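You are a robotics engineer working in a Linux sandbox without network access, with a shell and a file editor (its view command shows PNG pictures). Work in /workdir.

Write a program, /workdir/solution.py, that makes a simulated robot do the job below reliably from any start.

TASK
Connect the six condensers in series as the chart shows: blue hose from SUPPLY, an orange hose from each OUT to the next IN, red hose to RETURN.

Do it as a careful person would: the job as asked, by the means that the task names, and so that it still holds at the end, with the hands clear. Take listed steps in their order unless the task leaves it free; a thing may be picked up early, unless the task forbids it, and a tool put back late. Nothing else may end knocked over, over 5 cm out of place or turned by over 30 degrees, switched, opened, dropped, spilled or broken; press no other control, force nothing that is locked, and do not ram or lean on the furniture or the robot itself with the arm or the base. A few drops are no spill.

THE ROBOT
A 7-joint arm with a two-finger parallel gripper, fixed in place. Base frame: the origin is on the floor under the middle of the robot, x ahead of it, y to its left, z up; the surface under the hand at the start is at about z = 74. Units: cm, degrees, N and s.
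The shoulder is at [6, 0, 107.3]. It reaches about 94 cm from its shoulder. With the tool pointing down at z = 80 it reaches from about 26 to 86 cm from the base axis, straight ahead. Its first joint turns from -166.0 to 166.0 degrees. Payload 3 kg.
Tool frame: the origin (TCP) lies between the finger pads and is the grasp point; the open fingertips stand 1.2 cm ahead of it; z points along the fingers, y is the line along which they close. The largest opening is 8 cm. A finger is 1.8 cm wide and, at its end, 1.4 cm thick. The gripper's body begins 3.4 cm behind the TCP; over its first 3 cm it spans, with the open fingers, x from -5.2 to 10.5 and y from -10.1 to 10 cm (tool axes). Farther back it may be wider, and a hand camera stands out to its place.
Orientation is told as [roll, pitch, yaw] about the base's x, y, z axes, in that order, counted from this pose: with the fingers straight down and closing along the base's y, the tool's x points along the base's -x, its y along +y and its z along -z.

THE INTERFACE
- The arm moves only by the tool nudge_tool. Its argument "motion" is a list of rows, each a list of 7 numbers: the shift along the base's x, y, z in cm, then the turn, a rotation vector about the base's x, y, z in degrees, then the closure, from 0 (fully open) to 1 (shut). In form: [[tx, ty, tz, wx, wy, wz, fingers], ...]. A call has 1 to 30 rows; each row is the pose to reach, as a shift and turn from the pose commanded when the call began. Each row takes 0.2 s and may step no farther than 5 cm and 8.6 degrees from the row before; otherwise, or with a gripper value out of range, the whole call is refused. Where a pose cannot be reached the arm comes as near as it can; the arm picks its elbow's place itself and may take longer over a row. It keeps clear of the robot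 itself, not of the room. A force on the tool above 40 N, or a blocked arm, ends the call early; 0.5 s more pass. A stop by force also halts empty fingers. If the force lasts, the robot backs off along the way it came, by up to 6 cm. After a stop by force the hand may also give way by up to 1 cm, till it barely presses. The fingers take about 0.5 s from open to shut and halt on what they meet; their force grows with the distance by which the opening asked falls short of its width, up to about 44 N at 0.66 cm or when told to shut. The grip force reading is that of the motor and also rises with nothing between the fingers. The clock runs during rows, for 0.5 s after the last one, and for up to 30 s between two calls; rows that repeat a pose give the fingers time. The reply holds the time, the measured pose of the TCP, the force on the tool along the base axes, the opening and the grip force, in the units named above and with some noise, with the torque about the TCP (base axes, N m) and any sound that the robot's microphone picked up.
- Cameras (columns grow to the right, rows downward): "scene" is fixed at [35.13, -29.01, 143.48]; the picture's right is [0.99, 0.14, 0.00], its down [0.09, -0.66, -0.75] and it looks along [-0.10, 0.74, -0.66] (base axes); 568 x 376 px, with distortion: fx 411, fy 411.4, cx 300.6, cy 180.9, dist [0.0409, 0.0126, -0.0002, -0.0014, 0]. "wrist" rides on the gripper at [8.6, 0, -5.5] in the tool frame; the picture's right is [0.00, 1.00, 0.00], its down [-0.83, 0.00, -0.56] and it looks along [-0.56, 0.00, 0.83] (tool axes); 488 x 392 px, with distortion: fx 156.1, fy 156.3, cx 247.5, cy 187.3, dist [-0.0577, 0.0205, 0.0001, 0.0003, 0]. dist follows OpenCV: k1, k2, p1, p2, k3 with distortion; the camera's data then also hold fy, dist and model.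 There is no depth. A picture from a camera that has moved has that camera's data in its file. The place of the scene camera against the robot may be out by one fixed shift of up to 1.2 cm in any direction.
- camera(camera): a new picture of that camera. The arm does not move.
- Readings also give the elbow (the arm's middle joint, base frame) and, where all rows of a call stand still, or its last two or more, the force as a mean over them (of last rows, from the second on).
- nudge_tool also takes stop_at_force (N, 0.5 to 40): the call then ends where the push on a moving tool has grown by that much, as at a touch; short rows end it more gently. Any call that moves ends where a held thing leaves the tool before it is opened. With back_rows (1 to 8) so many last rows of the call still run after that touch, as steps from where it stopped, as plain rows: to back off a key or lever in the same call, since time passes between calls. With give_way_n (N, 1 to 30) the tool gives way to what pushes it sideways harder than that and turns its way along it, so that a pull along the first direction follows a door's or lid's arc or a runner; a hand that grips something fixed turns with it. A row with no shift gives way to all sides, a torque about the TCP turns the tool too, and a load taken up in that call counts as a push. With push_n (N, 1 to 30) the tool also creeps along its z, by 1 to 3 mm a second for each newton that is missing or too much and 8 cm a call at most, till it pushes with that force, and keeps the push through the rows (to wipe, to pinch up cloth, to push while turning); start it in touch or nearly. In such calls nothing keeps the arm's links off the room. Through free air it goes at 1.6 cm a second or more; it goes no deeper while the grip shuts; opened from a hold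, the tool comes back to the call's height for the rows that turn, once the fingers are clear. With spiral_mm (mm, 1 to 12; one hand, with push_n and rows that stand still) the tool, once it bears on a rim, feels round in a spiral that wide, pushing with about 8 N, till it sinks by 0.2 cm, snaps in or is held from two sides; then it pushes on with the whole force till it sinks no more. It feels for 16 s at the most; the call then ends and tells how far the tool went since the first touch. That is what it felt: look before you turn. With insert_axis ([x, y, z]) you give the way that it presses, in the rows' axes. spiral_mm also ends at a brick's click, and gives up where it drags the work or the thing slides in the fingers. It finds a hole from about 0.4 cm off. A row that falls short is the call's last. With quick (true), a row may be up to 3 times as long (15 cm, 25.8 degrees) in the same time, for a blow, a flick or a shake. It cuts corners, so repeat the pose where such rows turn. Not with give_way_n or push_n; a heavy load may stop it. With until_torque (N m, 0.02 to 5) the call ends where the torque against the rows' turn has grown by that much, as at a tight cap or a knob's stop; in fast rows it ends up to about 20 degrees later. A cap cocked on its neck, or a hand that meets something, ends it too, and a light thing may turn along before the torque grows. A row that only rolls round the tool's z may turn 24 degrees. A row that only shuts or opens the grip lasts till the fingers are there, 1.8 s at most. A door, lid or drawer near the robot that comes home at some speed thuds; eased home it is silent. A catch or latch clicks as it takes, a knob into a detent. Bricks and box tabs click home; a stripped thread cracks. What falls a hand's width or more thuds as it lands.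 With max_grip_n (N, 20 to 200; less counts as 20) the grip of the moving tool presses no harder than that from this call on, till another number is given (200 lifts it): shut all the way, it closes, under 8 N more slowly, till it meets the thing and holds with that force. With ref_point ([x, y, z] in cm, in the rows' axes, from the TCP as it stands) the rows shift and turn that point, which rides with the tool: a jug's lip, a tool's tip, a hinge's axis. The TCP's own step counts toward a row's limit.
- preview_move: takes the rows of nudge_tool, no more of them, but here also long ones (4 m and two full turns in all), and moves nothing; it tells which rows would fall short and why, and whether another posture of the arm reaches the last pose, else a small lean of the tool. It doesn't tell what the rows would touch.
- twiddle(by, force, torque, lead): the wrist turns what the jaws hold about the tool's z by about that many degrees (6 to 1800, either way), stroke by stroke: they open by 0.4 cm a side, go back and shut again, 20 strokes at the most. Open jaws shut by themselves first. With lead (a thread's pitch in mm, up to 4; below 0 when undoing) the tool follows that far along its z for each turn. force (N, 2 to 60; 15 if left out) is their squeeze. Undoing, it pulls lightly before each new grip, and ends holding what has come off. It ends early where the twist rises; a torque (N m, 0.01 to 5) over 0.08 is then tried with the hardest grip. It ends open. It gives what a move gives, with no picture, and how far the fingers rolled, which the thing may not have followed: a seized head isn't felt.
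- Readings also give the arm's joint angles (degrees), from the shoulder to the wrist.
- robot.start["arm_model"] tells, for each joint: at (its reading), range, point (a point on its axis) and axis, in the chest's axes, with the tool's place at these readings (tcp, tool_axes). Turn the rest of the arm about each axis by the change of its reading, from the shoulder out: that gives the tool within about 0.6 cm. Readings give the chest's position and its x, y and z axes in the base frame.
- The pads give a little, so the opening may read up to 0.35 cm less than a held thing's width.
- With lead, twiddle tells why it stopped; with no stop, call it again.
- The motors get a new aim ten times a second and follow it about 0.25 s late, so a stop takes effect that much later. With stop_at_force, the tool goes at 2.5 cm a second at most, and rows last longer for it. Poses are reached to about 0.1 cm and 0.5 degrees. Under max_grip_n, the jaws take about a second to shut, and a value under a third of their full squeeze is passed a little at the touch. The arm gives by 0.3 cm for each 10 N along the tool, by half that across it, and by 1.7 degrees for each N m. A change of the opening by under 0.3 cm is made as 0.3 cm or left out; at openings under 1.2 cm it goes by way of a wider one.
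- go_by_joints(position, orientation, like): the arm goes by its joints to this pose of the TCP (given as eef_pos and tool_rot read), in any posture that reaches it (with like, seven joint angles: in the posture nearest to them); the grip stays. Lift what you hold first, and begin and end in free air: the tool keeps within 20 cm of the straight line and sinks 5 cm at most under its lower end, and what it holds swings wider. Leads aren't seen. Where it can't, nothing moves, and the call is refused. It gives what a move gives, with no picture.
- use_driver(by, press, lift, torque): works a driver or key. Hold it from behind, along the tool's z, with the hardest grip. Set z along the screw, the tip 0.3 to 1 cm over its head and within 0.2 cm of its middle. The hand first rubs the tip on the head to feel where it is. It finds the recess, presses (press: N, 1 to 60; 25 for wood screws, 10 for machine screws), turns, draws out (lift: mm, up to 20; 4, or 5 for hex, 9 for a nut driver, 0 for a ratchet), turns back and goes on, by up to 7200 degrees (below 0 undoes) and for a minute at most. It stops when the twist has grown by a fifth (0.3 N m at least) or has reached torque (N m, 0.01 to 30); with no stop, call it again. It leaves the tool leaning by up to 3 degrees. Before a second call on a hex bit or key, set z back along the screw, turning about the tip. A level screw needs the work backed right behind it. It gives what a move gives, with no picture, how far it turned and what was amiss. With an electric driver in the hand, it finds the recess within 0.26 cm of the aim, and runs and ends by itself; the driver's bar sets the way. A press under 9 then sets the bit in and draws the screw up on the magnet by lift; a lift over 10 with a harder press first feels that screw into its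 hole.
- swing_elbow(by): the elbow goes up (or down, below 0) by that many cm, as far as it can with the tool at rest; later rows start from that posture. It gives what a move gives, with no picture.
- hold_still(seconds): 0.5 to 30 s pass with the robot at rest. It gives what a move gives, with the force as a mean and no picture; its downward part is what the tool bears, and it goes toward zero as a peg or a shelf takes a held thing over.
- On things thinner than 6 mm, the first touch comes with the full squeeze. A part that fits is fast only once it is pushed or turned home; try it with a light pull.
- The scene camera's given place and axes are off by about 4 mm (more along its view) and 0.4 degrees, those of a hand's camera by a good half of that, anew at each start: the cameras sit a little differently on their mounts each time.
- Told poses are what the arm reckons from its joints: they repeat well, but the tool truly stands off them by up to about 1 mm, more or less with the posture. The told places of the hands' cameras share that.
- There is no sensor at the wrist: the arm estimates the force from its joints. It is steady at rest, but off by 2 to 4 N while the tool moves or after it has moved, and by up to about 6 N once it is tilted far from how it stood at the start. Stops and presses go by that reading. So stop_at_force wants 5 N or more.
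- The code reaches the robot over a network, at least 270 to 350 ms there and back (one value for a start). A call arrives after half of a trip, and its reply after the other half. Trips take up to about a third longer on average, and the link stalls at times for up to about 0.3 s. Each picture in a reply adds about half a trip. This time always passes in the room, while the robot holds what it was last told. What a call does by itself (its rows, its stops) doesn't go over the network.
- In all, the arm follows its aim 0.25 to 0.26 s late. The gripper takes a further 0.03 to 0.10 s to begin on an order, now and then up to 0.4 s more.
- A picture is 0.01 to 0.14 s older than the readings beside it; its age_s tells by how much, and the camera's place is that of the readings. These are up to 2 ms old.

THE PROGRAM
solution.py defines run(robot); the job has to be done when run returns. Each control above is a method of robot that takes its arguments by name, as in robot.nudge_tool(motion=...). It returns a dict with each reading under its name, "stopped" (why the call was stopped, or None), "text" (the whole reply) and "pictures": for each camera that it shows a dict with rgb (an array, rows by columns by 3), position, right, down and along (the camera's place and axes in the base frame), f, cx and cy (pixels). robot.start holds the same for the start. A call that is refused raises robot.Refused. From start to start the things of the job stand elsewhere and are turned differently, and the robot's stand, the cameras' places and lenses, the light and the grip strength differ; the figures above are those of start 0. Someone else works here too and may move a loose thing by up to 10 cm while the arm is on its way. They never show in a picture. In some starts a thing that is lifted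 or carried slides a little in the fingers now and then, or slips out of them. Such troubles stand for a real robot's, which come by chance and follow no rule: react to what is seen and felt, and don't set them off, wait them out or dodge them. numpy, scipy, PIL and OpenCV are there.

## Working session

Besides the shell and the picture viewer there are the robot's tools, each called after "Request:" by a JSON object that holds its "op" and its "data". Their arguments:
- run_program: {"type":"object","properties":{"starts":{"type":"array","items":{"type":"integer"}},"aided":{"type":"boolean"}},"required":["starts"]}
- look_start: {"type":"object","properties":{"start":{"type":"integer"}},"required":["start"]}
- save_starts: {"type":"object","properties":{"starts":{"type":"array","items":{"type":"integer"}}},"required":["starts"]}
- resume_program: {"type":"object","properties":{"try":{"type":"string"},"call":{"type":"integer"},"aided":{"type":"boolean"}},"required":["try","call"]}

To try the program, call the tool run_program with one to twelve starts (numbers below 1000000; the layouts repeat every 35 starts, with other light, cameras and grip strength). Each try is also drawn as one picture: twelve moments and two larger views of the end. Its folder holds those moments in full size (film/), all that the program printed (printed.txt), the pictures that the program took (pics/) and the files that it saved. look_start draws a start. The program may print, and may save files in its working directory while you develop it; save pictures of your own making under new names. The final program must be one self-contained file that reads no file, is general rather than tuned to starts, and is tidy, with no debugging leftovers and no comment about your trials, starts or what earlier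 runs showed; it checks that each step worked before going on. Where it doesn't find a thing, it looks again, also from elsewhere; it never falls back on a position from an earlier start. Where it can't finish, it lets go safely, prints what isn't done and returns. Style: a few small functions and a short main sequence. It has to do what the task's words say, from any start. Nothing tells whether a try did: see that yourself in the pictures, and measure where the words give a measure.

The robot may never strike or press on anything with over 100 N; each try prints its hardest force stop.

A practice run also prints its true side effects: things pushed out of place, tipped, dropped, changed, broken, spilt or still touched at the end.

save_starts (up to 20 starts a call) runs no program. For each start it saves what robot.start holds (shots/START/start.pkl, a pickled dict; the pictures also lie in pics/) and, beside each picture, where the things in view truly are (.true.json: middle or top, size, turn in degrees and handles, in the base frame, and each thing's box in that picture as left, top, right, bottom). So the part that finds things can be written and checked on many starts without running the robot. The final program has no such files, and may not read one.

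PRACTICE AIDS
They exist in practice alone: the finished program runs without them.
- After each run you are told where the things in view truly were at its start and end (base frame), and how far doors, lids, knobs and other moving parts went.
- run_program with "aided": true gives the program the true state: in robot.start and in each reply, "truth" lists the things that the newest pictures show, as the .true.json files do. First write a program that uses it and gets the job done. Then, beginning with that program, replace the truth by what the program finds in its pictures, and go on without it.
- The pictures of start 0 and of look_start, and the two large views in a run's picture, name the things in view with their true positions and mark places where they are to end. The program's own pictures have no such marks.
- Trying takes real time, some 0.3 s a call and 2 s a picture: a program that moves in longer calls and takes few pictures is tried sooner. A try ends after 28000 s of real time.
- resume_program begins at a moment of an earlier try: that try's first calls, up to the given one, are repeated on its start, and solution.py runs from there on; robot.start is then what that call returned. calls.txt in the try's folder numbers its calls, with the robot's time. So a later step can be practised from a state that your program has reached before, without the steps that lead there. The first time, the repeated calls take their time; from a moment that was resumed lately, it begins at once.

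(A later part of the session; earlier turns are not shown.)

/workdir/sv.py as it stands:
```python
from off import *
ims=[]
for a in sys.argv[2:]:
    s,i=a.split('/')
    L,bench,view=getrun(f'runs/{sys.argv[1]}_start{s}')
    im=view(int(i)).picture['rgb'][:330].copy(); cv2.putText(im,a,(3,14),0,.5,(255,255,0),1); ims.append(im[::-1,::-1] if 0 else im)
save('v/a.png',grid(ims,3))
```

Request:
{"op": "run_program", "data": {"starts": [24,25,26,27,28,29,30,31,32,33,34,114], "aided": false}}

```text
start 24: the program ran to its end; ended at 1525 s after 809 calls; force stops 0; side effects: none; picture: runs/029_start24/film.png
truly, at the start (base frame, cm): blue hose middle [29.4, 59.8, 75.6]; hose coupling middle [24.9, 59.1, 74.6], turned -52.0 degrees; hose coupling middle [27.8, 55.7, 74.6], turned -46.0 degrees; orange hose middle [12.8, 78.3, 74.4]; hose coupling middle [3.9, 76.1, 74.6], turned -62.0 degrees; hose coupling middle [5.9, 72.1, 74.6], turned -62.0 degrees; orange hose middle [13.5, 63.2, 74.4]; hose coupling middle [6.8, 57.0, 74.6], turned -33.0 degrees; hose coupling middle [10.4, 54.5, 74.6], turned -34.0 degrees; orange hose middle [45.7, 40.3, 74.4]; hose coupling middle [39.1, 35.6, 74.6], turned -34.0 degrees; hose coupling middle [42.6, 33.0, 74.6], turned -35.0 degrees; orange hose middle [37.3, 52.6, 77.5]; hose coupling middle [29.6, 49.9, 74.6], turned -53.0 degrees; hose coupling middle [32.5, 46.0, 74.6], turned -51.0 degrees; orange hose middle [53.6, 26.5, 74.4]
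truly, at the end (base frame, cm): blue hose middle [23.6, 74.9, 84.1]; hose coupling middle [21.4, 76.5, 79.8], turned 26.0 degrees; hose coupling middle [24.6, 73.4, 80.0], turned 56.0 degrees; orange hose middle [43.3, 55.1, 88.8]; hose coupling middle [41.7, 56.0, 79.8], turned -33.0 degrees; hose coupling middle [44.4, 53.4, 79.8], turned -34.0 degrees; orange hose middle [28.5, 69.8, 88.8]; hose coupling middle [26.9, 70.9, 79.8], turned -57.0 degrees; hose coupling middle [29.6, 68.2, 79.9], turned -55.0 degrees; orange hose middle [33.8, 64.4, 87.6]; hose coupling middle [31.9, 66.0, 79.8], turned -54.0 degrees; hose coupling middle [34.6, 63.3, 79.9], turned -55.0 degrees; orange hose middle [36.6, 57.3, 87.4]; hose coupling middle [36.8, 61.0, 79.8], turned -46.0 degrees; hose coupling middle [39.5, 58.3, 79.8], turned -25.0 degrees; orange hose middle [48.1, 50.2, 88.8]
All hoses are connected.

start 25: the program ran to its end; ended at 1842 s after 959 calls; force stops 1, the hardest at 40 N; side effects: none; picture: runs/029_start25/film.png
truly, at the start (base frame, cm): blue hose middle [19.8, 60.1, 74.8]; hose coupling middle [12.0, 56.3, 74.7], turned 104.0 degrees; hose coupling middle [12.9, 54.8, 74.9], turned 137.0 degrees; orange hose middle [4.7, 78.1, 74.4]; hose coupling middle [-2.0, 71.8, 74.6], turned -33.0 degrees; hose coupling middle [1.6, 69.4, 74.6], turned -33.0 degrees; orange hose middle [16.8, 71.9, 74.4]; hose coupling middle [15.6, 67.7, 74.6], turned -51.0 degrees; hose coupling middle [18.3, 64.3, 74.6], turned -50.0 degrees; orange hose middle [42.6, 48.2, 77.3]; hose coupling middle [38.0, 41.6, 74.6], turned -23.0 degrees; hose coupling middle [42.0, 39.9, 74.6], turned -23.0 degrees; orange hose middle [25.0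, 48.9, 74.4]; hose coupling middle [17.0, 44.5, 74.6], turned -48.0 degrees; hose coupling middle [19.2, 41.7, 74.6], turned -51.0 degrees; orange hose middle [41.9, 35.3, 74.4]
truly, at the end (base frame, cm): blue hose middle [19.5, 77.8, 88.8]; hose coupling middle [17.3, 79.0, 79.8], turned -52.0 degrees; hose coupling middle [20.8, 75.9, 79.9], turned -51.0 degrees; orange hose middle [45.5, 54.0, 88.8]; hose coupling middle [43.9, 54.8, 79.8], turned -34.0 degrees; hose coupling middle [46.7, 52.3, 79.8], turned -33.0 degrees; orange hose middle [20.8, 75.1, 83.3]; hose coupling middle [23.1, 73.6, 79.9], turned -43.0 degrees; hose coupling middle [26.0, 71.1, 79.8], turned -36.0 degrees; orange hose middle [36.7, 58.4, 86.7]; hose coupling middle [38.7, 59.5, 79.9], turned -119.0 degrees; hose coupling middle [41.5, 57.0, 79.8], turned -81.0 degrees; orange hose middle [29.9, 68.0, 88.8]; hose coupling middle [28.3, 68.9, 79.8], turned -50.0 degrees; hose coupling middle [31.2, 66.4, 79.9], turned -45.0 degrees; orange hose middle [36.2, 62.7, 88.8]
All hoses are connected.

start 26: the program ran to its end; ended at 3089 s after 1552 calls; force stops 0; side effects: none; picture: runs/029_start26/film.png
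truly, at the start (base frame, cm): blue hose middle [61.7, 29.0, 74.4]; hose coupling middle [54.7, 30.6, 74.6], turned -62.0 degrees; hose coupling middle [56.6, 26.8, 74.6], turned -62.0 degrees; orange hose middle [59.2, 56.4, 74.4]; hose coupling middle [49.8, 55.9, 74.6], turned -65.0 degrees; hose coupling middle [51.7, 51.9, 74.6], turned -66.0 degrees; orange hose middle [55.2, 40.1, 74.4]; hose coupling middle [46.1, 38.8, 74.6], turned -68.0 degrees; hose coupling middle [47.7, 34.7, 74.6], turned -68.0 degrees; orange hose middle [65.0, 4.9, 78.3]; hose coupling middle [58.1, 2.7, 74.7], turned -67.0 degrees; hose coupling middle [60.7, -1.6, 74.6], turned -61.0 degrees; orange hose middle [54.6, 16.4, 74.4]; hose coupling middle [46.4, 20.6, 74.6], turned -103.0 degrees; hose coupling middle [45.4, 16.3, 74.6], turned -103.0 degrees; orange hose middle [55.0, -10.8, 74.4]
truly, at the end (base frame, cm): blue hose middle [68.9, 34.2, 85.3]; hose coupling middle [68.2, 39.2, 79.8], turned -98.0 degrees; hose coupling middle [68.4, 34.5, 79.8], turned -95.0 degrees; orange hose middle [59.2, 56.4, 74.4]; hose coupling middle [49.8, 55.9, 74.6], turned -65.0 degrees; hose coupling middle [51.7, 51.9, 74.6], turned -66.0 degrees; orange hose middle [68.6, 29.5, 88.9]; hose coupling middle [68.4, 31.3, 79.9], turned -97.0 degrees; hose coupling middle [68.6, 27.5, 79.9], turned -92.0 degrees; orange hose middle [68.3, 11.7, 87.0]; hose coupling middle [69.2, 10.2, 79.8], turned -151.0 degrees; hose coupling middle [69.5, 6.5, 79.9], turned -139.0 degrees; orange hose middle [69.5, 22.5, 88.9]; hose coupling middle [68.8, 24.3, 79.9], turned -98.0 degrees; hose coupling middle [68.9, 20.5, 80.0], turned -99.0 degrees; orange hose middle [69.8, 15.6, 88.8]
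Not connected: OUT 5, IN 6, OUT 6, RETURN

start 27: the program ran to its end; ended at 1734 s after 902 calls; force stops 0; side effects: none; picture: runs/029_start27/film.png
truly, at the start (base frame, cm): blue hose middle [39.9, 56.4, 74.7]; hose coupling middle [33.7, 58.1, 74.6], turned -70.0 degrees; hose coupling middle [35.2, 54.0, 74.6], turned -71.0 degrees; orange hose middle [26.5, 69.2, 74.4]; hose coupling middle [19.7, 68.3, 74.6], turned -81.0 degrees; hose coupling middle [20.5, 64.0, 74.6], turned -82.0 degrees; orange hose middle [31.4, 61.2, 74.4]; hose coupling middle [22.8, 59.4, 74.6], turned -57.0 degrees; hose coupling middle [25.3, 55.8, 74.6], turned -57.0 degrees; orange hose middle [51.6, 32.8, 74.4]; hose coupling middle [44.4, 27.1, 74.6], turned -38.0 degrees; hose coupling middle [47.9, 24.4, 74.6], turned -38.0 degrees; orange hose middle [40.0, 48.3, 74.4]; hose coupling middle [33.3, 41.5, 74.6], turned -14.0 degrees; hose coupling middle [37.5, 40.5, 74.6], turned -14.0 degrees; orange hose middle [62.1, 25.6, 74.4]
truly, at the end (base frame, cm): blue hose middle [37.0, 71.4, 84.5]; hose coupling middle [34.6, 71.4, 79.9], turned 82.0 degrees; hose coupling middle [37.8, 68.2, 79.9], turned 87.0 degrees; orange hose middle [39.9, 65.5, 86.8]; hose coupling middle [39.9, 65.6, 79.8], turned -48.0 degrees; hose coupling middle [42.5, 62.8, 79.8], turned -47.0 degrees; orange hose middle [60.8, 42.8, 87.9]; hose coupling middle [58.7, 44.9, 79.8], turned -56.0 degrees; hose coupling middle [61.3, 42.0, 79.8], turned -54.0 degrees; orange hose middle [55.5, 48.9, 88.8]; hose coupling middle [54.0, 50.1, 79.8], turned -57.0 degrees; hose coupling middle [56.6, 47.2, 79.9], turned -59.0 degrees; orange hose middle [47.8,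 56.8, 87.9]; hose coupling middle [44.6, 60.4, 79.8], turned -57.0 degrees; hose coupling middle [47.2, 57.6, 79.8], turned -54.0 degrees; orange hose middle [50.9, 54.1, 88.8]
All hoses are connected.

start 28: the program ran to its end; ended at 1961 s after 997 calls; force stops 1, the hardest at 40 N; side effects: none; picture: runs/029_start28/film.png
truly, at the start (base frame, cm): blue hose middle [27.1, 52.4, 74.4]; hose coupling middle [21.0, 47.1, 74.6], turned -34.0 degrees; hose coupling middle [24.6, 44.6, 74.6], turned -35.0 degrees; orange hose middle [5.4, 70.2, 74.4]; hose coupling middle [-0.4, 63.1, 74.6], turned -26.0 degrees; hose coupling middle [3.6, 61.2, 74.6], turned -26.0 degrees; orange hose middle [18.6, 63.1, 74.4]; hose coupling middle [16.0, 57.0, 74.6], turned -43.0 degrees; hose coupling middle [19.2, 54.1, 74.6], turned -42.0 degrees; orange hose middle [46.3, 32.7, 74.4]; hose coupling middle [40.9, 30.3, 74.6], turned -62.0 degrees; hose coupling middle [43.0, 26.5, 74.6], turned -63.0 degrees; orange hose middle [25.1, 46.9, 75.0]; hose coupling middle [19.0, 39.8, 74.7], turned -23.0 degrees; hose coupling middle [23.1, 38.1, 74.7], turned -23.0 degrees; orange hose middle [54.6, 22.3, 74.4]
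truly, at the end (base frame, cm): blue hose middle [23.3, 69.3, 87.7]; hose coupling middle [21.5, 70.7, 79.9], turned -58.0 degrees; hose coupling middle [24.7, 67.2, 79.9], turned -55.0 degrees; orange hose middle [34.5, 60.0, 88.5]; hose coupling middle [31.5, 59.6, 79.9], turned -40.0 degrees; hose coupling middle [34.1, 56.9, 80.0], turned -39.0 degrees; orange hose middle [36.2, 56.0, 87.0]; hose coupling middle [36.0, 54.3, 80.0], turned -121.0 degrees; hose coupling middle [38.6, 51.4, 79.9], turned -107.0 degrees; orange hose middle [45.4, 43.7, 85.9]; hose coupling middle [45.4, 43.9, 79.8], turned -53.0 degrees; hose coupling middle [48.0, 41.1, 79.9], turned -46.0 degrees; orange hose middle [42.8, 49.2, 88.5]; hose coupling middle [43.3, 46.3, 79.8], turned 126.0 degrees; hose coupling middle [40.8, 49.2, 79.9], turned 124.0 degrees; orange hose middle [28.3, 63.7, 88.8]
All hoses are connected.

start 29: the program ran to its end; ended at 2836 s after 1530 calls; force stops 2, the hardest at 43 N; side effects: none; picture: runs/029_start29/film.png
truly, at the start (base frame, cm): blue hose middle [31.1, 63.7, 74.4]; hose coupling middle [23.2, 61.0, 74.6], turned -38.0 degrees; hose coupling middle [26.6, 58.2, 74.6], turned -39.0 degrees; orange hose middle [17.5, 79.6, 74.4]; hose coupling middle [9.5, 74.9, 74.6], turned -46.0 degrees; hose coupling middle [12.6, 71.7, 74.6], turned -46.0 degrees; orange hose middle [23.0, 75.2, 76.8]; hose coupling middle [21.0, 67.8, 74.7], turned -13.0 degrees; hose coupling middle [25.3, 66.9, 74.6], turned -13.0 degrees; orange hose middle [52.3, 42.7, 75.0]; hose coupling middle [49.0, 43.0, 74.6], turned -42.0 degrees; hose coupling middle [52.2, 40.0, 74.7], turned -42.0 degrees; orange hose middle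 [37.7, 56.2, 74.7]; hose coupling middle [30.7, 53.7, 74.6], turned -60.0 degrees; hose coupling middle [32.9, 49.9, 74.6], turned -61.0 degrees; orange hose middle [54.4, 36.4, 74.4]
truly, at the end (base frame, cm): blue hose middle [32.5, 74.6, 86.9]; hose coupling middle [28.7, 77.1, 79.8], turned -36.0 degrees; hose coupling middle [32.0, 73.8, 79.9], turned -35.0 degrees; orange hose middle [42.6, 52.2, 83.8]; hose coupling middle [42.1, 63.0, 79.9], turned -107.0 degrees; orange hose middle [24.6, 62.4, 75.9]; hose coupling middle [18.9, 57.3, 74.8], turned 112.0 degrees; hose coupling middle [20.0, 55.4, 74.7], turned 176.0 degrees; orange hose middle [45.5, 59.3, 79.9]; hose coupling middle [43.1, 55.8, 75.9], turned 99.0 degrees; hose coupling middle [49.3, 63.1, 77.4], turned 103.0 degrees; orange hose middle [34.9, 70.8, 87.2]; hose coupling middle [34.2, 71.4, 79.8], turned -56.0 degrees; hose coupling middle [36.9, 68.8, 79.9], turned -38.0 degrees; orange hose middle [44.7, 57.4, 83.4]; hose coupling middle [44.1, 61.5, 79.9], turned -131.0 degrees
cap

start 30: the program ran to its end; ended at 1612 s after 838 calls; force stops 0; side effects: none; picture: runs/029_start30/film.png
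truly, at the start (base frame, cm): blue hose middle [31.3, 58.3, 78.7]; hose coupling middle [24.9, 55.3, 74.6], turned -43.0 degrees; hose coupling middle [28.2, 52.3, 74.6], turned -43.0 degrees; orange hose middle [21.1, 58.5, 74.4]; hose coupling middle [12.0, 56.9, 74.6], turned -66.0 degrees; hose coupling middle [13.8, 52.9, 74.7], turned -66.0 degrees; orange hose middle [22.9, 55.6, 75.1]; hose coupling middle [17.3, 48.2, 74.6], turned -19.0 degrees; hose coupling middle [21.5, 46.8, 74.7], turned -21.0 degrees; orange hose middle [54.4, 32.2, 74.4]; hose coupling middle [46.4, 33.0, 74.6], turned -38.0 degrees; hose coupling middle [49.9, 30.4, 74.6], turned -37.0 degrees; orange hose middle [38.1, 39.6, 74.4]; hose coupling middle [29.0, 38.1, 74.6], turned -67.0 degrees; hose coupling middle [30.7, 34.0, 74.6], turned -67.0 degrees; orange hose middle [65.6, 27.0, 74.4]
truly, at the end (base frame, cm): blue hose middle [29.8, 63.0, 85.7]; hose coupling middle [28.0, 67.8, 79.9], turned 3.0 degrees; hose coupling middle [31.3, 64.6, 79.9], turned 4.0 degrees; orange hose middle [35.4, 61.3, 88.8]; hose coupling middle [33.6, 62.3, 79.8], turned -65.0 degrees; hose coupling middle [36.2, 59.5, 79.8], turned -59.0 degrees; orange hose middle [39.5, 55.0, 88.6]; hose coupling middle [38.5, 57.3, 79.8], turned -61.0 degrees; hose coupling middle [41.1, 54.5, 79.8], turned -58.0 degrees; orange hose middle [58.2, 38.1, 83.7]; hose coupling middle [53.2, 42.3, 79.8], turned -50.0 degrees; hose coupling middle [55.9, 39.6, 79.8], turned -40.0 degrees; orange hose middle [45.0, 51.1, 88.8]; hose coupling middle [43.4, 52.3, 79.8], turned -56.0 degrees; hose coupling middle [46.1, 49.6, 79.8], turned -57.0 degrees; orange hose middle [49.7, 46.3, 88.8]
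All hoses are connected.

start 31: the program ran to its end; ended at 1739 s after 937 calls; force stops 0; side effects: none; picture: runs/029_start31/film.png
truly, at the start (base frame, cm): blue hose middle [27.4, 50.2, 76.3]; hose coupling middle [19.2, 47.6, 74.6], turned -57.0 degrees; hose coupling middle [21.4, 43.8, 74.7], turned -58.0 degrees; orange hose middle [17.3, 67.3, 74.4]; hose coupling middle [9.1, 64.3, 74.6], turned -65.0 degrees; hose coupling middle [10.9, 60.3, 74.6], turned -65.0 degrees; orange hose middle [17.4, 56.2, 74.4]; hose coupling middle [9.0, 52.4, 74.6], turned -52.0 degrees; hose coupling middle [11.7, 48.9, 74.6], turned -52.0 degrees; orange hose middle [47.2, 32.4, 77.1]; hose coupling middle [40.2, 27.6, 74.6], turned -37.0 degrees; hose coupling middle [43.7, 24.9, 74.6], turned -37.0 degrees; orange hose middle [29.1, 45.2, 74.4]; hose coupling middle [23.3, 38.0, 74.6], turned -25.0 degrees; hose coupling middle [27.3, 36.1, 74.6], turned -26.0 degrees; orange hose middle [43.6, 25.7, 74.4]
truly, at the end (base frame, cm): blue hose middle [23.3, 62.0, 86.9]; hose coupling middle [24.0, 65.3, 79.8], turned -48.0 degrees; hose coupling middle [27.2, 62.0, 79.9], turned -34.0 degrees; orange hose middle [39.9, 49.5, 88.6]; hose coupling middle [39.3, 49.7, 79.8], turned -39.0 degrees; hose coupling middle [42.0, 47.0, 79.8], turned -39.0 degrees; orange hose middle [31.7, 59.0, 88.7]; hose coupling middle [29.5, 59.7, 79.8], turned -55.0 degrees; hose coupling middle [32.2, 57.0, 79.8], turned -50.0 degrees; orange hose middle [47.9, 39.9, 86.8]; hose coupling middle [49.2, 39.7, 79.9], turned -140.0 degrees; hose coupling middle [51.7, 37.0, 79.9], turned -166.0 degrees; orange hose middle [35.8, 53.8, 88.8]; hose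 coupling middle [34.4, 54.7, 79.8], turned -53.0 degrees; hose coupling middle [37.1, 52.0, 79.8], turned -56.0 degrees; orange hose middle [46.5, 44.2, 88.7]
All hoses are connected.

start 32: the program ran to its end; ended at 480 s after 262 calls; force stops 0; side effects: none; picture: runs/029_start32/film.png
truly, at the start (base frame, cm): blue hose middle [66.2, -19.8, 74.4]; hose coupling middle [61.3, -13.3, 74.6], turned -116.0 degrees; hose coupling middle [59.3, -17.2, 74.6], turned -117.0 degrees; orange hose middle [80.2, -7.1, 74.4]; hose coupling middle [78.1, -1.0, 74.6], turned -131.0 degrees; hose coupling middle [75.1, -4.2, 74.6], turned -132.0 degrees; orange hose middle [62.0, -15.6, 76.0]; hose coupling middle [57.2, -8.0, 74.7], turned -132.0 degrees; hose coupling middle [54.2, -11.2, 74.6], turned -132.0 degrees; orange hose middle [48.0, -38.5, 75.9]; hose coupling middle [49.6, -34.6, 74.8], turned -167.0 degrees; hose coupling middle [45.1, -35.9, 74.7], turned -167.0 degrees; orange hose middle [55.8, -22.4, 74.4]; hose coupling middle [50.8, -14.6, 74.6], turned -133.0 degrees; hose coupling middle [47.7, -17.8, 74.6], turned -133.0 degrees; orange hose middle [45.5, -47.9, 74.4]
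truly, at the end (base frame, cm): blue hose middle [66.2, -19.8, 74.4]; hose coupling middle [61.3, -13.3, 74.6], turned -116.0 degrees; hose coupling middle [59.3, -17.2, 74.6], turned -117.0 degrees; orange hose middle [80.2, -7.1, 74.4]; hose coupling middle [78.1, -1.0, 74.6], turned -131.0 degrees; hose coupling middle [75.1, -4.2, 74.6], turned -132.0 degrees; orange hose middle [62.0, -15.6, 76.0]; hose coupling middle [57.2, -8.0, 74.7], turned -132.0 degrees; hose coupling middle [54.2, -11.2, 74.6], turned -132.0 degrees; orange hose middle [48.0, -38.5, 75.9]; hose coupling middle [49.6, -34.6, 74.8], turned -167.0 degrees; hose coupling middle [45.1, -35.9, 74.7], turned -167.0 degrees; orange hose middle [55.8, -22.4, 74.4]; hose coupling middle [50.8, -14.6, 74.6], turned -133.0 degrees; hose coupling middle [47.7, -17.8, 74.6], turned -133.0 degrees; orange hose middle [45.5, -47.9, 74.4]
Not connected: SUPPLY, IN 1, OUT 1, IN 2, OUT 2, IN 3, OUT 3, IN 4, OUT 4, IN 5, OUT 5, IN 6, OUT 6, RETURN

start 33: the program ran to its end; ended at 1414 s after 764 calls; force stops 0; side effects: none; picture: runs/029_start33/film.png
truly, at the start (base frame, cm): blue hose middle [21.7, 46.5, 74.4]; hose coupling middle [14.1, 41.2, 74.6], turned -40.0 degrees; hose coupling middle [17.5, 38.3, 74.6], turned -40.0 degrees; orange hose middle [14.0, 69.3, 74.4]; hose coupling middle [6.9, 63.3, 74.6], turned -36.0 degrees; hose coupling middle [10.5, 60.7, 74.6], turned -36.0 degrees; orange hose middle [20.5, 58.7, 74.4]; hose coupling middle [14.0, 56.1, 74.6], turned -54.0 degrees; hose coupling middle [16.5, 52.5, 74.6], turned -55.0 degrees; orange hose middle [43.4, 27.9, 74.4]; hose coupling middle [34.8, 24.6, 74.6], turned -56.0 degrees;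 hose coupling middle [37.3, 21.0, 74.6], turned -56.0 degrees; orange hose middle [31.7, 43.9, 74.4]; hose coupling middle [24.5, 39.1, 74.6], turned -43.0 degrees; hose coupling middle [27.7, 36.1, 74.6], turned -43.0 degrees; orange hose middle [51.6, 25.3, 75.8]
truly, at the end (base frame, cm): blue hose middle [24.1, 65.9, 88.8]; hose coupling middle [22.2, 67.3, 79.8], turned -56.0 degrees; hose coupling middle [25.5, 63.9, 79.8], turned -57.0 degrees; orange hose middle [43.7, 45.5, 88.8]; hose coupling middle [42.2, 46.4, 79.8], turned -37.0 degrees; hose coupling middle [44.8, 43.7, 79.8], turned -38.0 degrees; orange hose middle [33.6, 55.7, 86.7]; hose coupling middle [32.5, 56.5, 79.8], turned -53.0 degrees; hose coupling middle [35.2, 53.8, 79.8], turned -37.0 degrees; orange hose middle [38.8, 50.2, 88.8]; hose coupling middle [37.3, 51.5, 79.9], turned -56.0 degrees; hose coupling middle [40.0, 48.7, 79.9], turned -59.0 degrees; orange hose middle [29.3, 60.9, 88.3]; hose coupling middle [27.7, 61.6, 79.8], turned -46.0 degrees; hose coupling middle [30.3, 58.9, 79.8], turned -43.0 degrees; orange hose middle [48.8, 38.8, 85.6]
All hoses are connected.

start 34: the program ran to its end; ended at 3183 s after 1631 calls; force stops 1, the hardest at 76 N; side effects: none; picture: runs/029_start34/film.png
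truly, at the start (base frame, cm): blue hose middle [25.7, 50.3, 74.4]; hose coupling middle [18.2, 44.9, 74.6], turned -40.0 degrees; hose coupling middle [21.6, 42.1, 74.6], turned -40.0 degrees; orange hose middle [13.3, 71.4, 74.4]; hose coupling middle [5.3, 66.8, 74.6], turned -46.0 degrees; hose coupling middle [8.4, 63.6, 74.6], turned -46.0 degrees; orange hose middle [16.5, 58.9, 74.4]; hose coupling middle [8.0, 55.3, 74.6], turned -53.0 degrees; hose coupling middle [10.6, 51.8, 74.6], turned -53.0 degrees; orange hose middle [52.8, 38.6, 78.1]; hose coupling middle [45.2, 39.1, 74.6], turned -68.0 degrees; hose coupling middle [46.9, 35.0, 74.6], turned -68.0 degrees; orange hose middle [37.0, 49.6, 74.6]; hose coupling middle [31.3, 47.8, 74.6], turned -72.0 degrees; hose coupling middle [32.6, 43.7, 74.7], turned -73.0 degrees; orange hose middle [56.3, 33.5, 77.2]
truly, at the end (base frame, cm): blue hose middle [30.2, 68.2, 88.8]; hose coupling middle [28.2, 69.7, 79.8], turned -56.0 degrees; hose coupling middle [31.5, 66.4, 79.8], turned -55.0 degrees; orange hose middle [45.5, 53.6, 88.8]; hose coupling middle [43.8, 54.4, 79.9], turned -38.0 degrees; hose coupling middle [46.5, 51.7, 79.9], turned -40.0 degrees; orange hose middle [35.5, 63.2, 88.8]; hose coupling middle [33.8, 64.2, 79.8], turned -44.0 degrees; hose coupling middle [36.6, 61.5, 79.8], turned -42.0 degrees; orange hose middle [52.9, 49.5, 87.3]; hose coupling middle [51.4, 46.8, 79.9], turned 81.0 degrees; hose coupling middle [48.8, 49.5, 79.9], turned 99.0 degrees; orange hose middle [38.4, 59.4, 85.8]; hose coupling middle [38.8, 59.3, 79.8], turned -42.0 degrees; hose coupling middle [41.5, 56.6, 79.9], turned -38.0 degrees; orange hose middle [53.7, 40.5, 87.4]
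cap

start 114: the program ran to its end; ended at 2820 s after 1423 calls; force stops 0; side effects: bank hose orange2 a is still touched; bank hose orange2 is still touched; picture: runs/029_start114/film.png
truly, at the start (base frame, cm): blue hose middle [32.1, 56.4, 74.4]; hose coupling middle [23.8, 52.4, 74.6], turned -50.0 degrees; hose coupling middle [26.6, 49.0, 74.6], turned -50.0 degrees; orange hose middle [18.6, 69.0, 74.4]; hose coupling middle [10.2, 65.2, 74.6], turned -52.0 degrees; hose coupling middle [12.9, 61.7, 74.6], turned -52.0 degrees; orange hose middle [29.9, 64.5, 74.4]; hose coupling middle [27.3, 65.4, 74.7], turned -82.0 degrees; hose coupling middle [27.9, 61.0, 74.6], turned -81.0 degrees; orange hose middle [52.0, 39.4, 74.4]; hose coupling middle [43.9, 35.6, 74.6], turned -53.0 degrees; hose coupling middle [46.5, 32.1, 74.6], turned -53.0 degrees; orange hose middle [41.2, 56.8, 78.0]; hose coupling middle [38.0, 50.6, 74.7], turned -19.0 degrees; hose coupling middle [42.0, 49.1, 74.6], turned -21.0 degrees; orange hose middle [62.2, 32.1, 74.4]
truly, at the end (base frame, cm): orange hose middle [48.0, 56.5, 88.8]; hose coupling middle [49.6, 55.4, 79.8], turned 131.0 degrees; hose coupling middle [46.8, 58.0, 79.8], turned 125.0 degrees; orange hose middle [57.4, 47.0, 83.7]; hose coupling middle [57.2, 48.5, 82.6], turned 150.0 degrees; hose coupling middle [59.9, 46.0, 79.9], turned 76.0 degrees; orange hose middle [42.9, 61.8, 88.6]; hose coupling middle [41.6, 62.7, 79.8], turned -52.0 degrees; hose coupling middle [44.4, 60.1, 79.8], turned -52.0 degrees; orange hose middle [55.5, 51.8, 87.7]; hose coupling middle [54.7, 50.9, 79.9], turned 106.0 degrees; hose coupling middle [51.9, 53.2, 79.9], turned 85.0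 degrees; red hose middle [42.7, 40.4, 74.4]; hose coupling middle [33.3, 40.0, 74.7], turned -64.0 degrees; hose coupling middle [35.2, 35.9, 74.7], turned -64.0 degrees; condenser bank middle [50.7, 59.5, 81.1], turned -43.0 degrees
cap
```

```bash
cd /workdir; cp -r src src_029; python3 sm.py 029 | sed 's/ J[-0-9]*>[-0-9]*/j/g; s/jjj*/jj/g; s/ out[0-9.]*\/[0-9]*\/[-0-9.]*//g' | cut -c1-1100
```

```text
== 24jj
 L0@114j D12 g19(0.81)H p1@@@@.Sj c(0.1,-4.0,1.0|0.78) g27(0.87)H....S
 L2@771 g35(0.88)H p2j.S c(3.0,-4.2,-1.3|0.87) g43(0.81)H.S
 L4@1113 g51(0.88)H p4.S c(2.8,-4.5,-2.8|0.89) g59(0.87)HS
 L6@1386 D67 g74(0.88)H p6.S c(4.2,-4.6,-2.9|0.9) g82(0.86)HS
 L8@1798 D90 g97(0.87)H p9j.Sj c(-3.6,-4.5,-2.5|0.86) g105(0.88)HHS
 L10@2223 D114 g121(0.88)H p10.S c(3.7,-4.2,-1.3|0.86)j g129(0.84)H.S
 L12@2618 g137(0.79)H p12.S c(4.6,-3.0,1.3|0.83) g145(0.84)H.Sjj V160:############## lost[] END@3002
== 25jj
 L0@110 D12 D18 g25(0.78)H p0.S c(4.0,-4.2,-1.5|0.77) g33(0.85)HS
 L2@754 g42(0.87)H p2.S c(3.4,-4.9,-0.4|0.83) g50(0.86)H.. regripS
 L4@1109 g58(0.88)H p4j.S c(3.3,-4.2,-1.3|0.85) g66(0.84)H.S
 L6@1405 g74(0.87)H p6.S c(5.1,-4.3,-2.0|0.87) g82(0.88)HS
 L8@1689 D90 g97(0.86)H p8.S c(2.1,-4.6,-2.8|0.88) g105(0.87)H c(4.5,-4.8,-2.8|0.82)j g112(0.51) c(5.1,-5.1,-2.8|0.83)j g118(0.77) unplug!POP p8@@.S c(-2.0,-5.3,-2.8|0.72) g125(0.76)!40N c(-2.1,-5.3,-2.8|0.77)j g131(0.74)H regrip regripS
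 L10@2825 D139 g146(0.86)H p11jj.Sjj c(-4.1,-4.2,-1.6|0.84) g154(0.8)HS
 L12@3296 g163(0.78)H p12j.S c(3.9,-4.4,-2.6|0.8) g171(0.78)HSjj V187:####?########? lost[] END@3688
== 26jj
 L0@138j D12 g19(0.75)H p0.Sj c(3.4,-4.4,-2.6|0.79) g27(0.84)HS
 L2@596j g36(0.85)H p2.S c(4.4,-4.2,-1.6|0.83) g44(0.86)HS
 L4@905 g53(0.86)H p4.Sj c(4.2,-4.2,-1.6|0.85) g61(0.87)HS
 L6@1173 D69 g76(0.83)H p6.Sj unplug!POP p6@@.Sj unplug!POP D105j g112(0.86)H p7.S c(-4.4,-4.2,-1.7|0.86) g120(0.88)HS
 L8@2484 g129(0.85)H p9.S c(-5.4,-4.8,-2.8|0.78) g137(0.86)H regripS
 L10@2827j D295jj END@5256
== 27jj
 L0@108 D12 g19(0.79)H p1@@@@.Sj c(0.8,-4.1,-0.3|0.76) g27(0.82)H.S
 L2@694 g35(0.87)H p3jj.S c(-3.3,-4.5,-2.9|0.89)j g43(0.81)HS
 L4@993 g52(0.87)H p4.S c(5.0,-4.5,-2.8|0.87) g60(0.89)HS
 L6@1249 D68 g75(0.87)H p6!slip g83(0.87)H p6.S c(4.1,-4.2,-0.7|0.81) g91(0.8)H.S
 L8@1746 D98 g105(0.87)H p8.S c(4.2,-4.2,-1.6|0.84) g113(0.85)HS
 L10@2153 D121 D127j g134(0.86)H p10j.S c(3.9,-0.2,2.0|0.68) g142(0.72)H.S
 L12@2666j g150(0.78)H p13@@@@.Sj c(0.3,-3.7,1.1|0.81) g158(0.88)H.Sjj V173:############## lost[] END@3333
== 28jj
 L0@108j D12 D18 D24 D30!40Nj g37(0.77)H p0.. regripS c(2.7,-4.3,-2.3|0.78) g45(0.76)HS
 L2@1014 g54(0.87)H p2.S c(3.5,-4.1,-1.6|0.85) g62(0.84)HS
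 L4@1266 D70 g77(0.87)H p5.S c(-4.1,-4.2,-0.6|0.81) g85(0.79)H.S
 L6@1622 D92 D98 g105(0.87)H p6. regripS unplug!POP p6@@.... regripS c(-1.9,-4.1,-1.5|0.81) g124(0.83)HS
 L8@2720 g133(0.87)H p8.S c(5.0,-2.1,2.0|0.69) g141(0.61)H.S
 L10@2983 D148j g155(0.88)H p11.Sjj c(-2.6,-4.4,-2.4|0.87) g163(0.84)HS
 L12@3322 g172(0.76)H p12.Sj c(3.8,-3.4,1.2|0.83) g180(0.77)H.Sjj V195:#######?###### lost[] END@3672
== 29jj
 L0@111j D12 D18 g25(0.79)H p1jj.. regripS c(-0.4,-4.5,-2.8|0.82) g33(0.82)HS
 L2@782 g42(0.86)H p2j.S c(1.7,-4.5,-2.9|0.9) g50(0.71)HS
 L4@1084 D58 D64 g71(0.87)H p5j.S c(-3.3,-4.1,-1.6|0.84)j g79(0.86)HS
 L6@1563 g88(0.88) sink-0.0H D95 g102(0.88) sink-0.1 sink-0.1H y0/62 g107(0.88) y33/56 g111(0.88) y0/48 g115(0.88) y-25/62 g119(0.89)H p7@@@@.. regrip regrip. regripS nospinjj c(-1.3,-4.4,-0.7|0.87) g129(0.87)H...!slip. c(-1.7,-4.4,-0.6|0.77)j c(-1.7,-4.4,-0.6|0.78) g141(0.79) unplug!POP V151:?###### lost[] anew7 g158(0.86)H p6jS.S c(3.6,-4.4,-2.3|0.88) g166(0.74)H!slip c(3.5,-4.3,-2.3|0.87)j g173(0.82) c(3.4,-4.3,-2.3|0.88) g179(0.76) unplugj c(3.7,-4.3,-2.1|0.9) g185(0.82)H unplug!POP p6@@.Sj V195:#?##### lost[] anew5 c(8.1,-4.1,-1.3|0.84)j g201(0.82)H c(6.9,-4.1,-1.3|0.83) g210(0.82)H c(6.7,-4.2,-1.7|0.85)j g219(0.89)HH unplug!POP!POPj V232:?#### lost[] anew6j g239(0.79)H sink0.7 g247(0.78)H D254!slip g261(0.83)H p5j fetch19 [([28.0, 2.0, 8.0], 0.99)]j fetch21 [([27.0, -1.0, 8.0], 0.99)]!slipj fetch19 [([29.0, -4.0, 8.0], 1.0)]j END@5822
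== 30jj
 L0@109 D12 g19(0.78) g26(0.79)H p1... regripSj c(-1.9,-2.3,2.0|0.78) g34(0.86)H.S
 L2@880 g42(0.87)H p2.S c(3.7,-4.2,-1.6|0.87) g50(0.88)HS
 L4@1196 g59(0.87)H p4.S c(4.0,-4.5,-2.8|0.86) g67(0.86)HS
 L6@1559 g76(0.87)H p6j.S c(4.3,-4.2,-1.5|0.87) g84(0.85)HS
 L8@1868 D92j g99(0.87)H p9.Sj c(-3.9,-4.2,-1.7|0.88) g107(0.9)HS
 L10@2224 D115 D121 g128(0.89)H p10.S c(5.8,-4.6,-3.0|0.84) g136(0.87)HS
 L12@2684 g145(0.8)H p13.Sj c(-3.8,-4.2,-1.7|0.82)j g153(0.87)HSjj V169:###########?## lost[] END@3076
== 31jj
 L0@131 g13(0.76)H p0.S c(3.4,-4.3,-2.2|0.76) g21(0.8)HS
 L2@474 g30(0.84)H p2.S c(4.2,-4.5,-1.6|0.84) g38(0.84)HS
 L4@830 g47(0.86)H p4.S c(3.7,-4.2,-1.4|0.81) g55(0.77)H.S
 L6@1100 D62 g69(0.83)H p7j.Sj c(-5.3,-4.4,-2.3|0.85)j g77(0.88)HS
 L8@1474 D85 D91 fetch0 []jj fetch0 [] shake!thud g124(0.86) sink0.1H p9.Sj c(-4.8,-4.4,-2.4|0.88) g132(0.77)HS
 L10@2231 D140 g147(0.85)H p10j.S c(0.6,-9.5,5.5|0.62) g155(0.31) c(1.0,-2.2,1.9|0.56) g161(0.74)H.S
 L12@2804 D168 g175(0.76)H p12j.Sj c(1.8,-4.5,-2.8|0.76) g183(0.81)HSjj V199:############## lost[] END@3312
== 32jj
 L0@152j fetch0 [] fetch0 []
 L0@321 fetch0 [] fetch0 []
 L0@468 fetch0 [] fetch0 []
 L0@621 fetch0 [] fetch0 []
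 L0@753 fetch0 [] fetch0 [] END@897
== 33jj
 L0@108 g13(0.81)H p0.S c(4.0,-4.1,-1.6|0.78) g21(0.84)HS
 L2@450 g30(0.88)H p2.S c(2.7,-4.3,-2.1|0.89) g38(0.89)HS
 L4@760 g47(0.87)H p4.S c(1.2,-4.5,-2.9|0.88) g55(0.89)HS
 L6@1078 g64(0.88)H p6.S c(4.0,-4.1,-1.6|0.85) g72(0.86)HS
 L8@1343 D80 g87(0.87)H p9j.Sj c(-3.9,-4.2,-1.6|0.86)j g95(0.86)HS
 L10@1693 D103 g110(0.88)HH p11@@@@ loose. regripSjj c(0.4,-4.2,-1.1|0.81) g121(0.8)H.S
 L12@2380 g129(0.78)H p12.Sj c(2.0,-4.1,-1.4|0.79) g137(0.86)H.Sjj V152:############## lost[] END@2797
== 34jj
 L0@141j g13(0.79)H p0j.S c(4.1,-4.2,-1.4|0.78) g21(0.85)H.S
 L2@455 g29(0.87)H p3j.Sj c(-4.1,-4.3,-0.8|0.82) g37(0.77)H... regrip regripS
 L4@758 g45(0.87)H p5.Sj c(-3.5,-4.6,-2.9|0.89) g53(0.79)HS
 L6@1120 D61 D67 g74(0.87)H p7jj.Sj c(-4.1,-4.3,-0.5|0.82) g82(0.76)H.S
 L8@1563 D89j g96(0.87)H p9. regrip regrip loosej g107(0.87)H p9.. regripSj c(-2.8,-4.7,-3.0|0.89) g115(0.28)j c(-0.1,-1.6,1.2|0.69)jj c(-0.1,-1.7,1.2|0.7) unplugj c(-0.1,-1.6,1.1|0.68) unplugj c(-0.1,-1.6,1.2|0.71) unplugj c(-0.1,-1.6,1.2|0.72) unplugj c(-0.1,-1.6,1.2|0.72) unplugj c(-0.1,-1.6,1.2|0.73) unplugj c(-0.1,-1.6,1.1|0.7) unplugj c(-0.1,-1.6,1.2|0.71) unplugj c(-0.1,-1.6,1.2|0.71) unplugj c(-0.1,-1.6,1.2|0.69) unplugj c(-0.1,-1.6,1.2|0.71) unplugj c(-0.1,-1.5,1.2|0.72) unplugj c(-0.1,-1.6,1.2|0.72) unplug c(-0.1,-1.5,1.2|0.7) unplugj c(-0.1,-1.5,1.2|0.71) unplugj c(-0.1,-1.5,1.2|0.71) unplugj c(-0.1,-1.5,1.1|0.68) unplugj c(-0.2,-1.5,1.2|0.66) unplugj c(-0.1,-1.6,1.2|0.63) unplugj c(-0.1,-1.5,1.2|0.63) unplugj c(-0.2,-1.5,1.2|0.68) unplug c(-0.2,-1.4,1.2|0.66) unplugj c(-0.2,-1.5,1.2|0.66) unplugj c(-0.2,-1.5,1.2|0.65) unplug c(-0.2,-1.4,1.2|0.62) unplugj c(-0.2,-1.4,1.2|0.62) unplug c(-0.2,-1.4,1.2|0.62) unplugj c(-0.1,-1.5,1.2|0.62) unplug c(6.8,-7.5,3.2|0.58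) g266(0.31) unplugjj!POP p9@@.Sjj unplug!POPjj V287:######## lost[] g294(0.88)H p9.Sjj unplug!POP p9@@jj.Sjj unpl
 L10@5063 g340(0.87)H p10.S c(5.1,-4.5,-2.8|0.86)jj g348(0.87)HS
 L12@5381 D356 D362 g369(0.6) sink-0.1 sink0.1 y0/62 g373(0.62) END@5802
== 114jj
 L0@117 D12 g19(0.79)H p0j.S c(4.0,-4.2,-1.6|0.76) g27(0.83)HS
 L2@624 D35 g42(0.49) D48 g55(0.87)H p2j.S hooked c(1.7,-4.0,-3.2|0.65) g63(0.86)H c(1.2,-4.2,-3.0|0.82)j g70(0.76)HH c(1.7,-4.4,-2.9|0.84) g78(0.88)HH unplug!POP p2@@j.S unplug!POPj g98(0.86) sink0.0 sink-0.0 sink-0.2 D104!thud g111(0.84) g118(0.88)H p3.. regripS c(-3.3,-3.7,1.2|0.74)j g126(0.61)H.S
 L4@2878 g134(0.84) g141(0.87)H p4.S c(3.2,-4.2,-1.9|0.88) g149(0.89)HS
 L6@3239 D157 D163 D169jj D175 g182(0.87)H p6jj.S c(3.8,-4.2,-1.6|0.85) g190(0.87)HS
 L8@3975 D198 g205(0.88) sink0.0 sink0.1H p9@@@@!slipj g213(0.87)H p9.Sj c(5.5,-0.3,1.4|0.67)j c(5.4,-0.3,1.4|0.69) unplug!POP p9@@.Sj c(2.5,-3.8,0.5|0.8) g232(0.84)H.S
 L10@4894j g240(0.88) sink-0.0 sink0.1H p11@@@@. regripSj c(1.2,-5.3,0.6|0.74) g248(0.65)H edge loose loosej c(-0.9,-1.8,2.2|0.62)jj g257(0.78)Hjj c(-0.7,-2.0,2.2|0.62)jj g264(0.59)H END@5840
```

```bash
cd /workdir && grep -v "^t \|^# found" runs/029_start32/trace.txt | cut -c1-260 | head -70; python3 sv.py 029 32/7 32/8 32/9 32/10 32/11 32/12
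```

```text
# manifold score 0.9120138
# EV J14>15
# EV J38>38
# EV J63>60
# pic 0 wall 73
# pic 1 wall 77
# pic 2 wall 82
# manifold score 0.9767815
# pic 3 wall 137
# pic 4 wall 142
# pic 5 wall 148
# pic 6 wall 152
# calib 31 [84.498, -11.756, 79.005, -132.384, 0.06, 0.092, 0.254, 0.42, 0.233, -0.272] rms 0.227 -0.3
# LINK 0
# pic 7 wall 160
# pic 8 wall 164
# pic 9 wall 168
# pic 10 wall 171
# pic 11 wall 175
# EV J63>59
# pic 12 wall 180
# pair [24.9, -22.6, -4.3] [29.3, -22.7, -4.2] -0.22
# pair [20.0, -22.3, -4.2] [15.6, -22.3, -4.2] -0.24
# pair [0.7, -11.6, -4.1] [-3.6, -11.7, -4.0] -0.53
# pair [44.6, -12.5, -4.2] [48.9, -12.7, -4.2] -0.69
# pair [45.6, -24.1, -4.3] [41.4, -23.3, -4.2] -0.44
# EV fetch0 []
# pic 13 wall 276
# pic 14 wall 280
# pic 15 wall 284
# pic 16 wall 287
# pic 17 wall 291
# pic 18 wall 294
# pic 19 wall 297
# pic 20 wall 301
# pic 21 wall 303
# pic 22 wall 307
# pic 23 wall 311
# pic 24 wall 314
# pic 25 wall 317
# pic 26 wall 321
# shift 56 [-0.01, 0.01, -0.0] 0.12
# EV fetch0 []
# LINK 0
# pic 27 wall 328
# pic 28 wall 331
# pic 29 wall 335
# pic 30 wall 338
# pic 31 wall 342
# pic 32 wall 345
# pair [24.9, -22.6, -4.3] [29.3, -22.7, -4.2] -0.21
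# pair [20.0, -22.4, -4.2] [15.6, -22.3, -4.2] -0.23
# pair [0.7, -11.7, -4.1] [-3.6, -11.7, -4.0] -0.49
# pair [44.5, -12.5, -4.2] [48.9, -12.7, -4.2] -0.72
# pair [45.6, -24.1, -4.3] [41.4, -23.3, -4.2] -0.42
# EV fetch0 []
# pic 33 wall 421
# pic 34 wall 424
# pic 35 wall 428
# pic 36 wall 432
# pic 37 wall 435
# pic 38 wall 439
# pic 39 wall 442
# pic 40 wall 445
# pic 41 wall 449
# pic 42 wall 453
# pic 43 wall 457
# pic 44 wall 460
# pic 45 wall 464
# pic 46 wall 468
```

View /workdir/v/a.png

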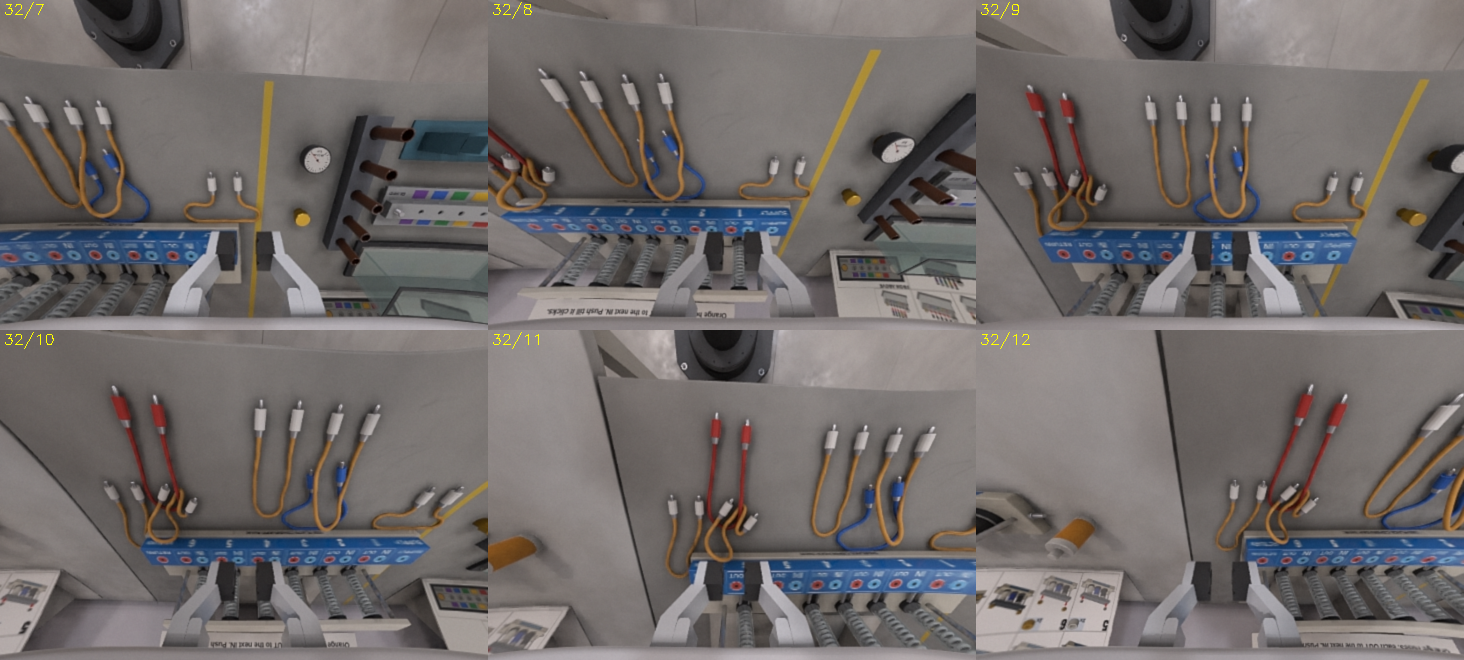

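```bash
cd /workdir && awk '/# LINK 10/{f=1} f' runs/029_start26/trace.txt | grep -v "^t \|^# found\|^# pic\|^# shift" | cut -c1-230 | head -32; grep -n "^# pic" runs/029_start26/trace.txt | tail -1; awk '/^# pic/{p=$3} p>=115 && p<134' runs/029_start34/trace.txt | grep -v "^# found\|^# pair\|^# shift\|^# pic" | sed 's/ q \[[^]]*\]//' | grep -v "^t .* e 0.[01]. 0.. F \[-*[0-3], -*[0-3], -*[0-3]\] g [12].[0-9]* 0  $" | cut -c1-170 | head -40; grep -B3 -A2 "limit at 40" runs/029_start34/trace.txt | sed 's/ q \[[^]]*\]//' | cut -c1-200; python3 sv.py 029 26/141 26/142 26/143 26/144 34/111 34/112 34/115 34/117 34/118
```

```text
# LINK 10
# pair [-17.5, -17.6, -4.1] [-13.5, -15.9, -4.1] -0.44
# pair [31.0, -21.5, -4.1] [27.4, -19.0, -4.1] -0.09
# choices [(10.27, False, [-18.0, -18.0, -4.0])]
# pair [-17.6, -17.6, -4.1] [-13.5, -15.9, -4.1] -0.45
# pair [31.0, -21.5, -4.1] [27.4, -19.0, -4.1] -0.1
# choices [(11.27, False, [-18.0, -18.0, -4.0])]
# pair [-17.6, -17.5, -4.2] [-13.5, -15.9, -4.1] -0.45
# pair [31.0, -21.5, -4.1] [27.4, -19.0, -4.1] -0.11
# choices [(12.27, False, [-18.0, -18.0, -4.0])]
# pair [-17.6, -17.6, -4.2] [-13.5, -15.9, -4.1] -0.43
# pair [31.0, -21.5, -4.1] [27.4, -19.0, -4.1] -0.1
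# choices [(13.27, False, [-18.0, -18.0, -4.0])]
# pair [-17.5, -17.6, -4.1] [-13.5, -15.9, -4.1] -0.43
# pair [31.0, -21.5, -4.1] [27.4, -19.0, -4.1] -0.1
# choices [(14.27, False, [-18.0, -18.0, -4.0])]
# pair [-17.6, -17.6, -4.2] [-13.5, -15.9, -4.1] -0.44
# pair [31.0, -21.5, -4.1] [27.4, -19.0, -4.1] -0.1
# choices [(15.27, False, [-18.0, -18.0, -4.0])]
# pair [-17.6, -17.6, -4.1] [-13.5, -15.9, -4.0] -0.44
# pair [31.0, -21.5, -4.1] [27.4, -19.0, -4.1] -0.1
# choices [(16.27, False, [-18.0, -18.0, -4.0])]
# pair [-17.5, -17.6, -4.1] [-13.5, -15.9, -4.1] -0.41
# pair [31.0, -21.5, -4.1] [27.4, -19.0, -4.1] -0.1
# choices [(17.27, False, [-18.0, -18.0, -4.0])]
# pair [-17.5, -17.5, -4.1] [-13.4, -15.9, -4.0] -0.45
# pair [31.0, -21.5, -4.1] [27.4, -19.0, -4.1] -0.1
# choices [(18.27, False, [-18.0, -18.0, -4.0])]
# pair [-17.6, -17.6, -4.1] [-13.5, -15.9, -4.0] -0.43
# pair [31.0, -21.5, -4.1] [27.4, -19.0, -4.1] -0.11
# choices [(19.27, False, [-18.0, -18.0, -4.0])]
# pair [-17.7, -17.5, -4.3] [-13.5, -15.9, -4.1] -0.45
2962:# pic 511 wall 5256
# close [29.94, -4.68, -3.01] [0.27, -0.42, -0.87] -> [29.93, -4.68, -2.99] [0.29, -0.42, -0.86] [30.26, -4.29, -3.06] 0.28
t 1249.2 [29.92, -4.91, -1.89] e 0.02 0.2 F [0, -2, 0] g 0.0 12  
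# EV J-63>-65
# candidate [-0.1, -1.6, 1.2] [0.8, -0.4, -0.4] 0.69 -0.2 True
# grasp None
# EV J-45>-42
# EV J-63>-59
# candidate [-0.1, -1.7, 1.2] [0.8, -0.4, -0.4] 0.7 -0.18 True
# grasp None
# EV unplug
# grasp None
# EV J-63>-59
# candidate [-0.1, -1.6, 1.1] [0.9, -0.4, -0.4] 0.68 -0.22 True
# grasp None
# EV unplug
# grasp None
```

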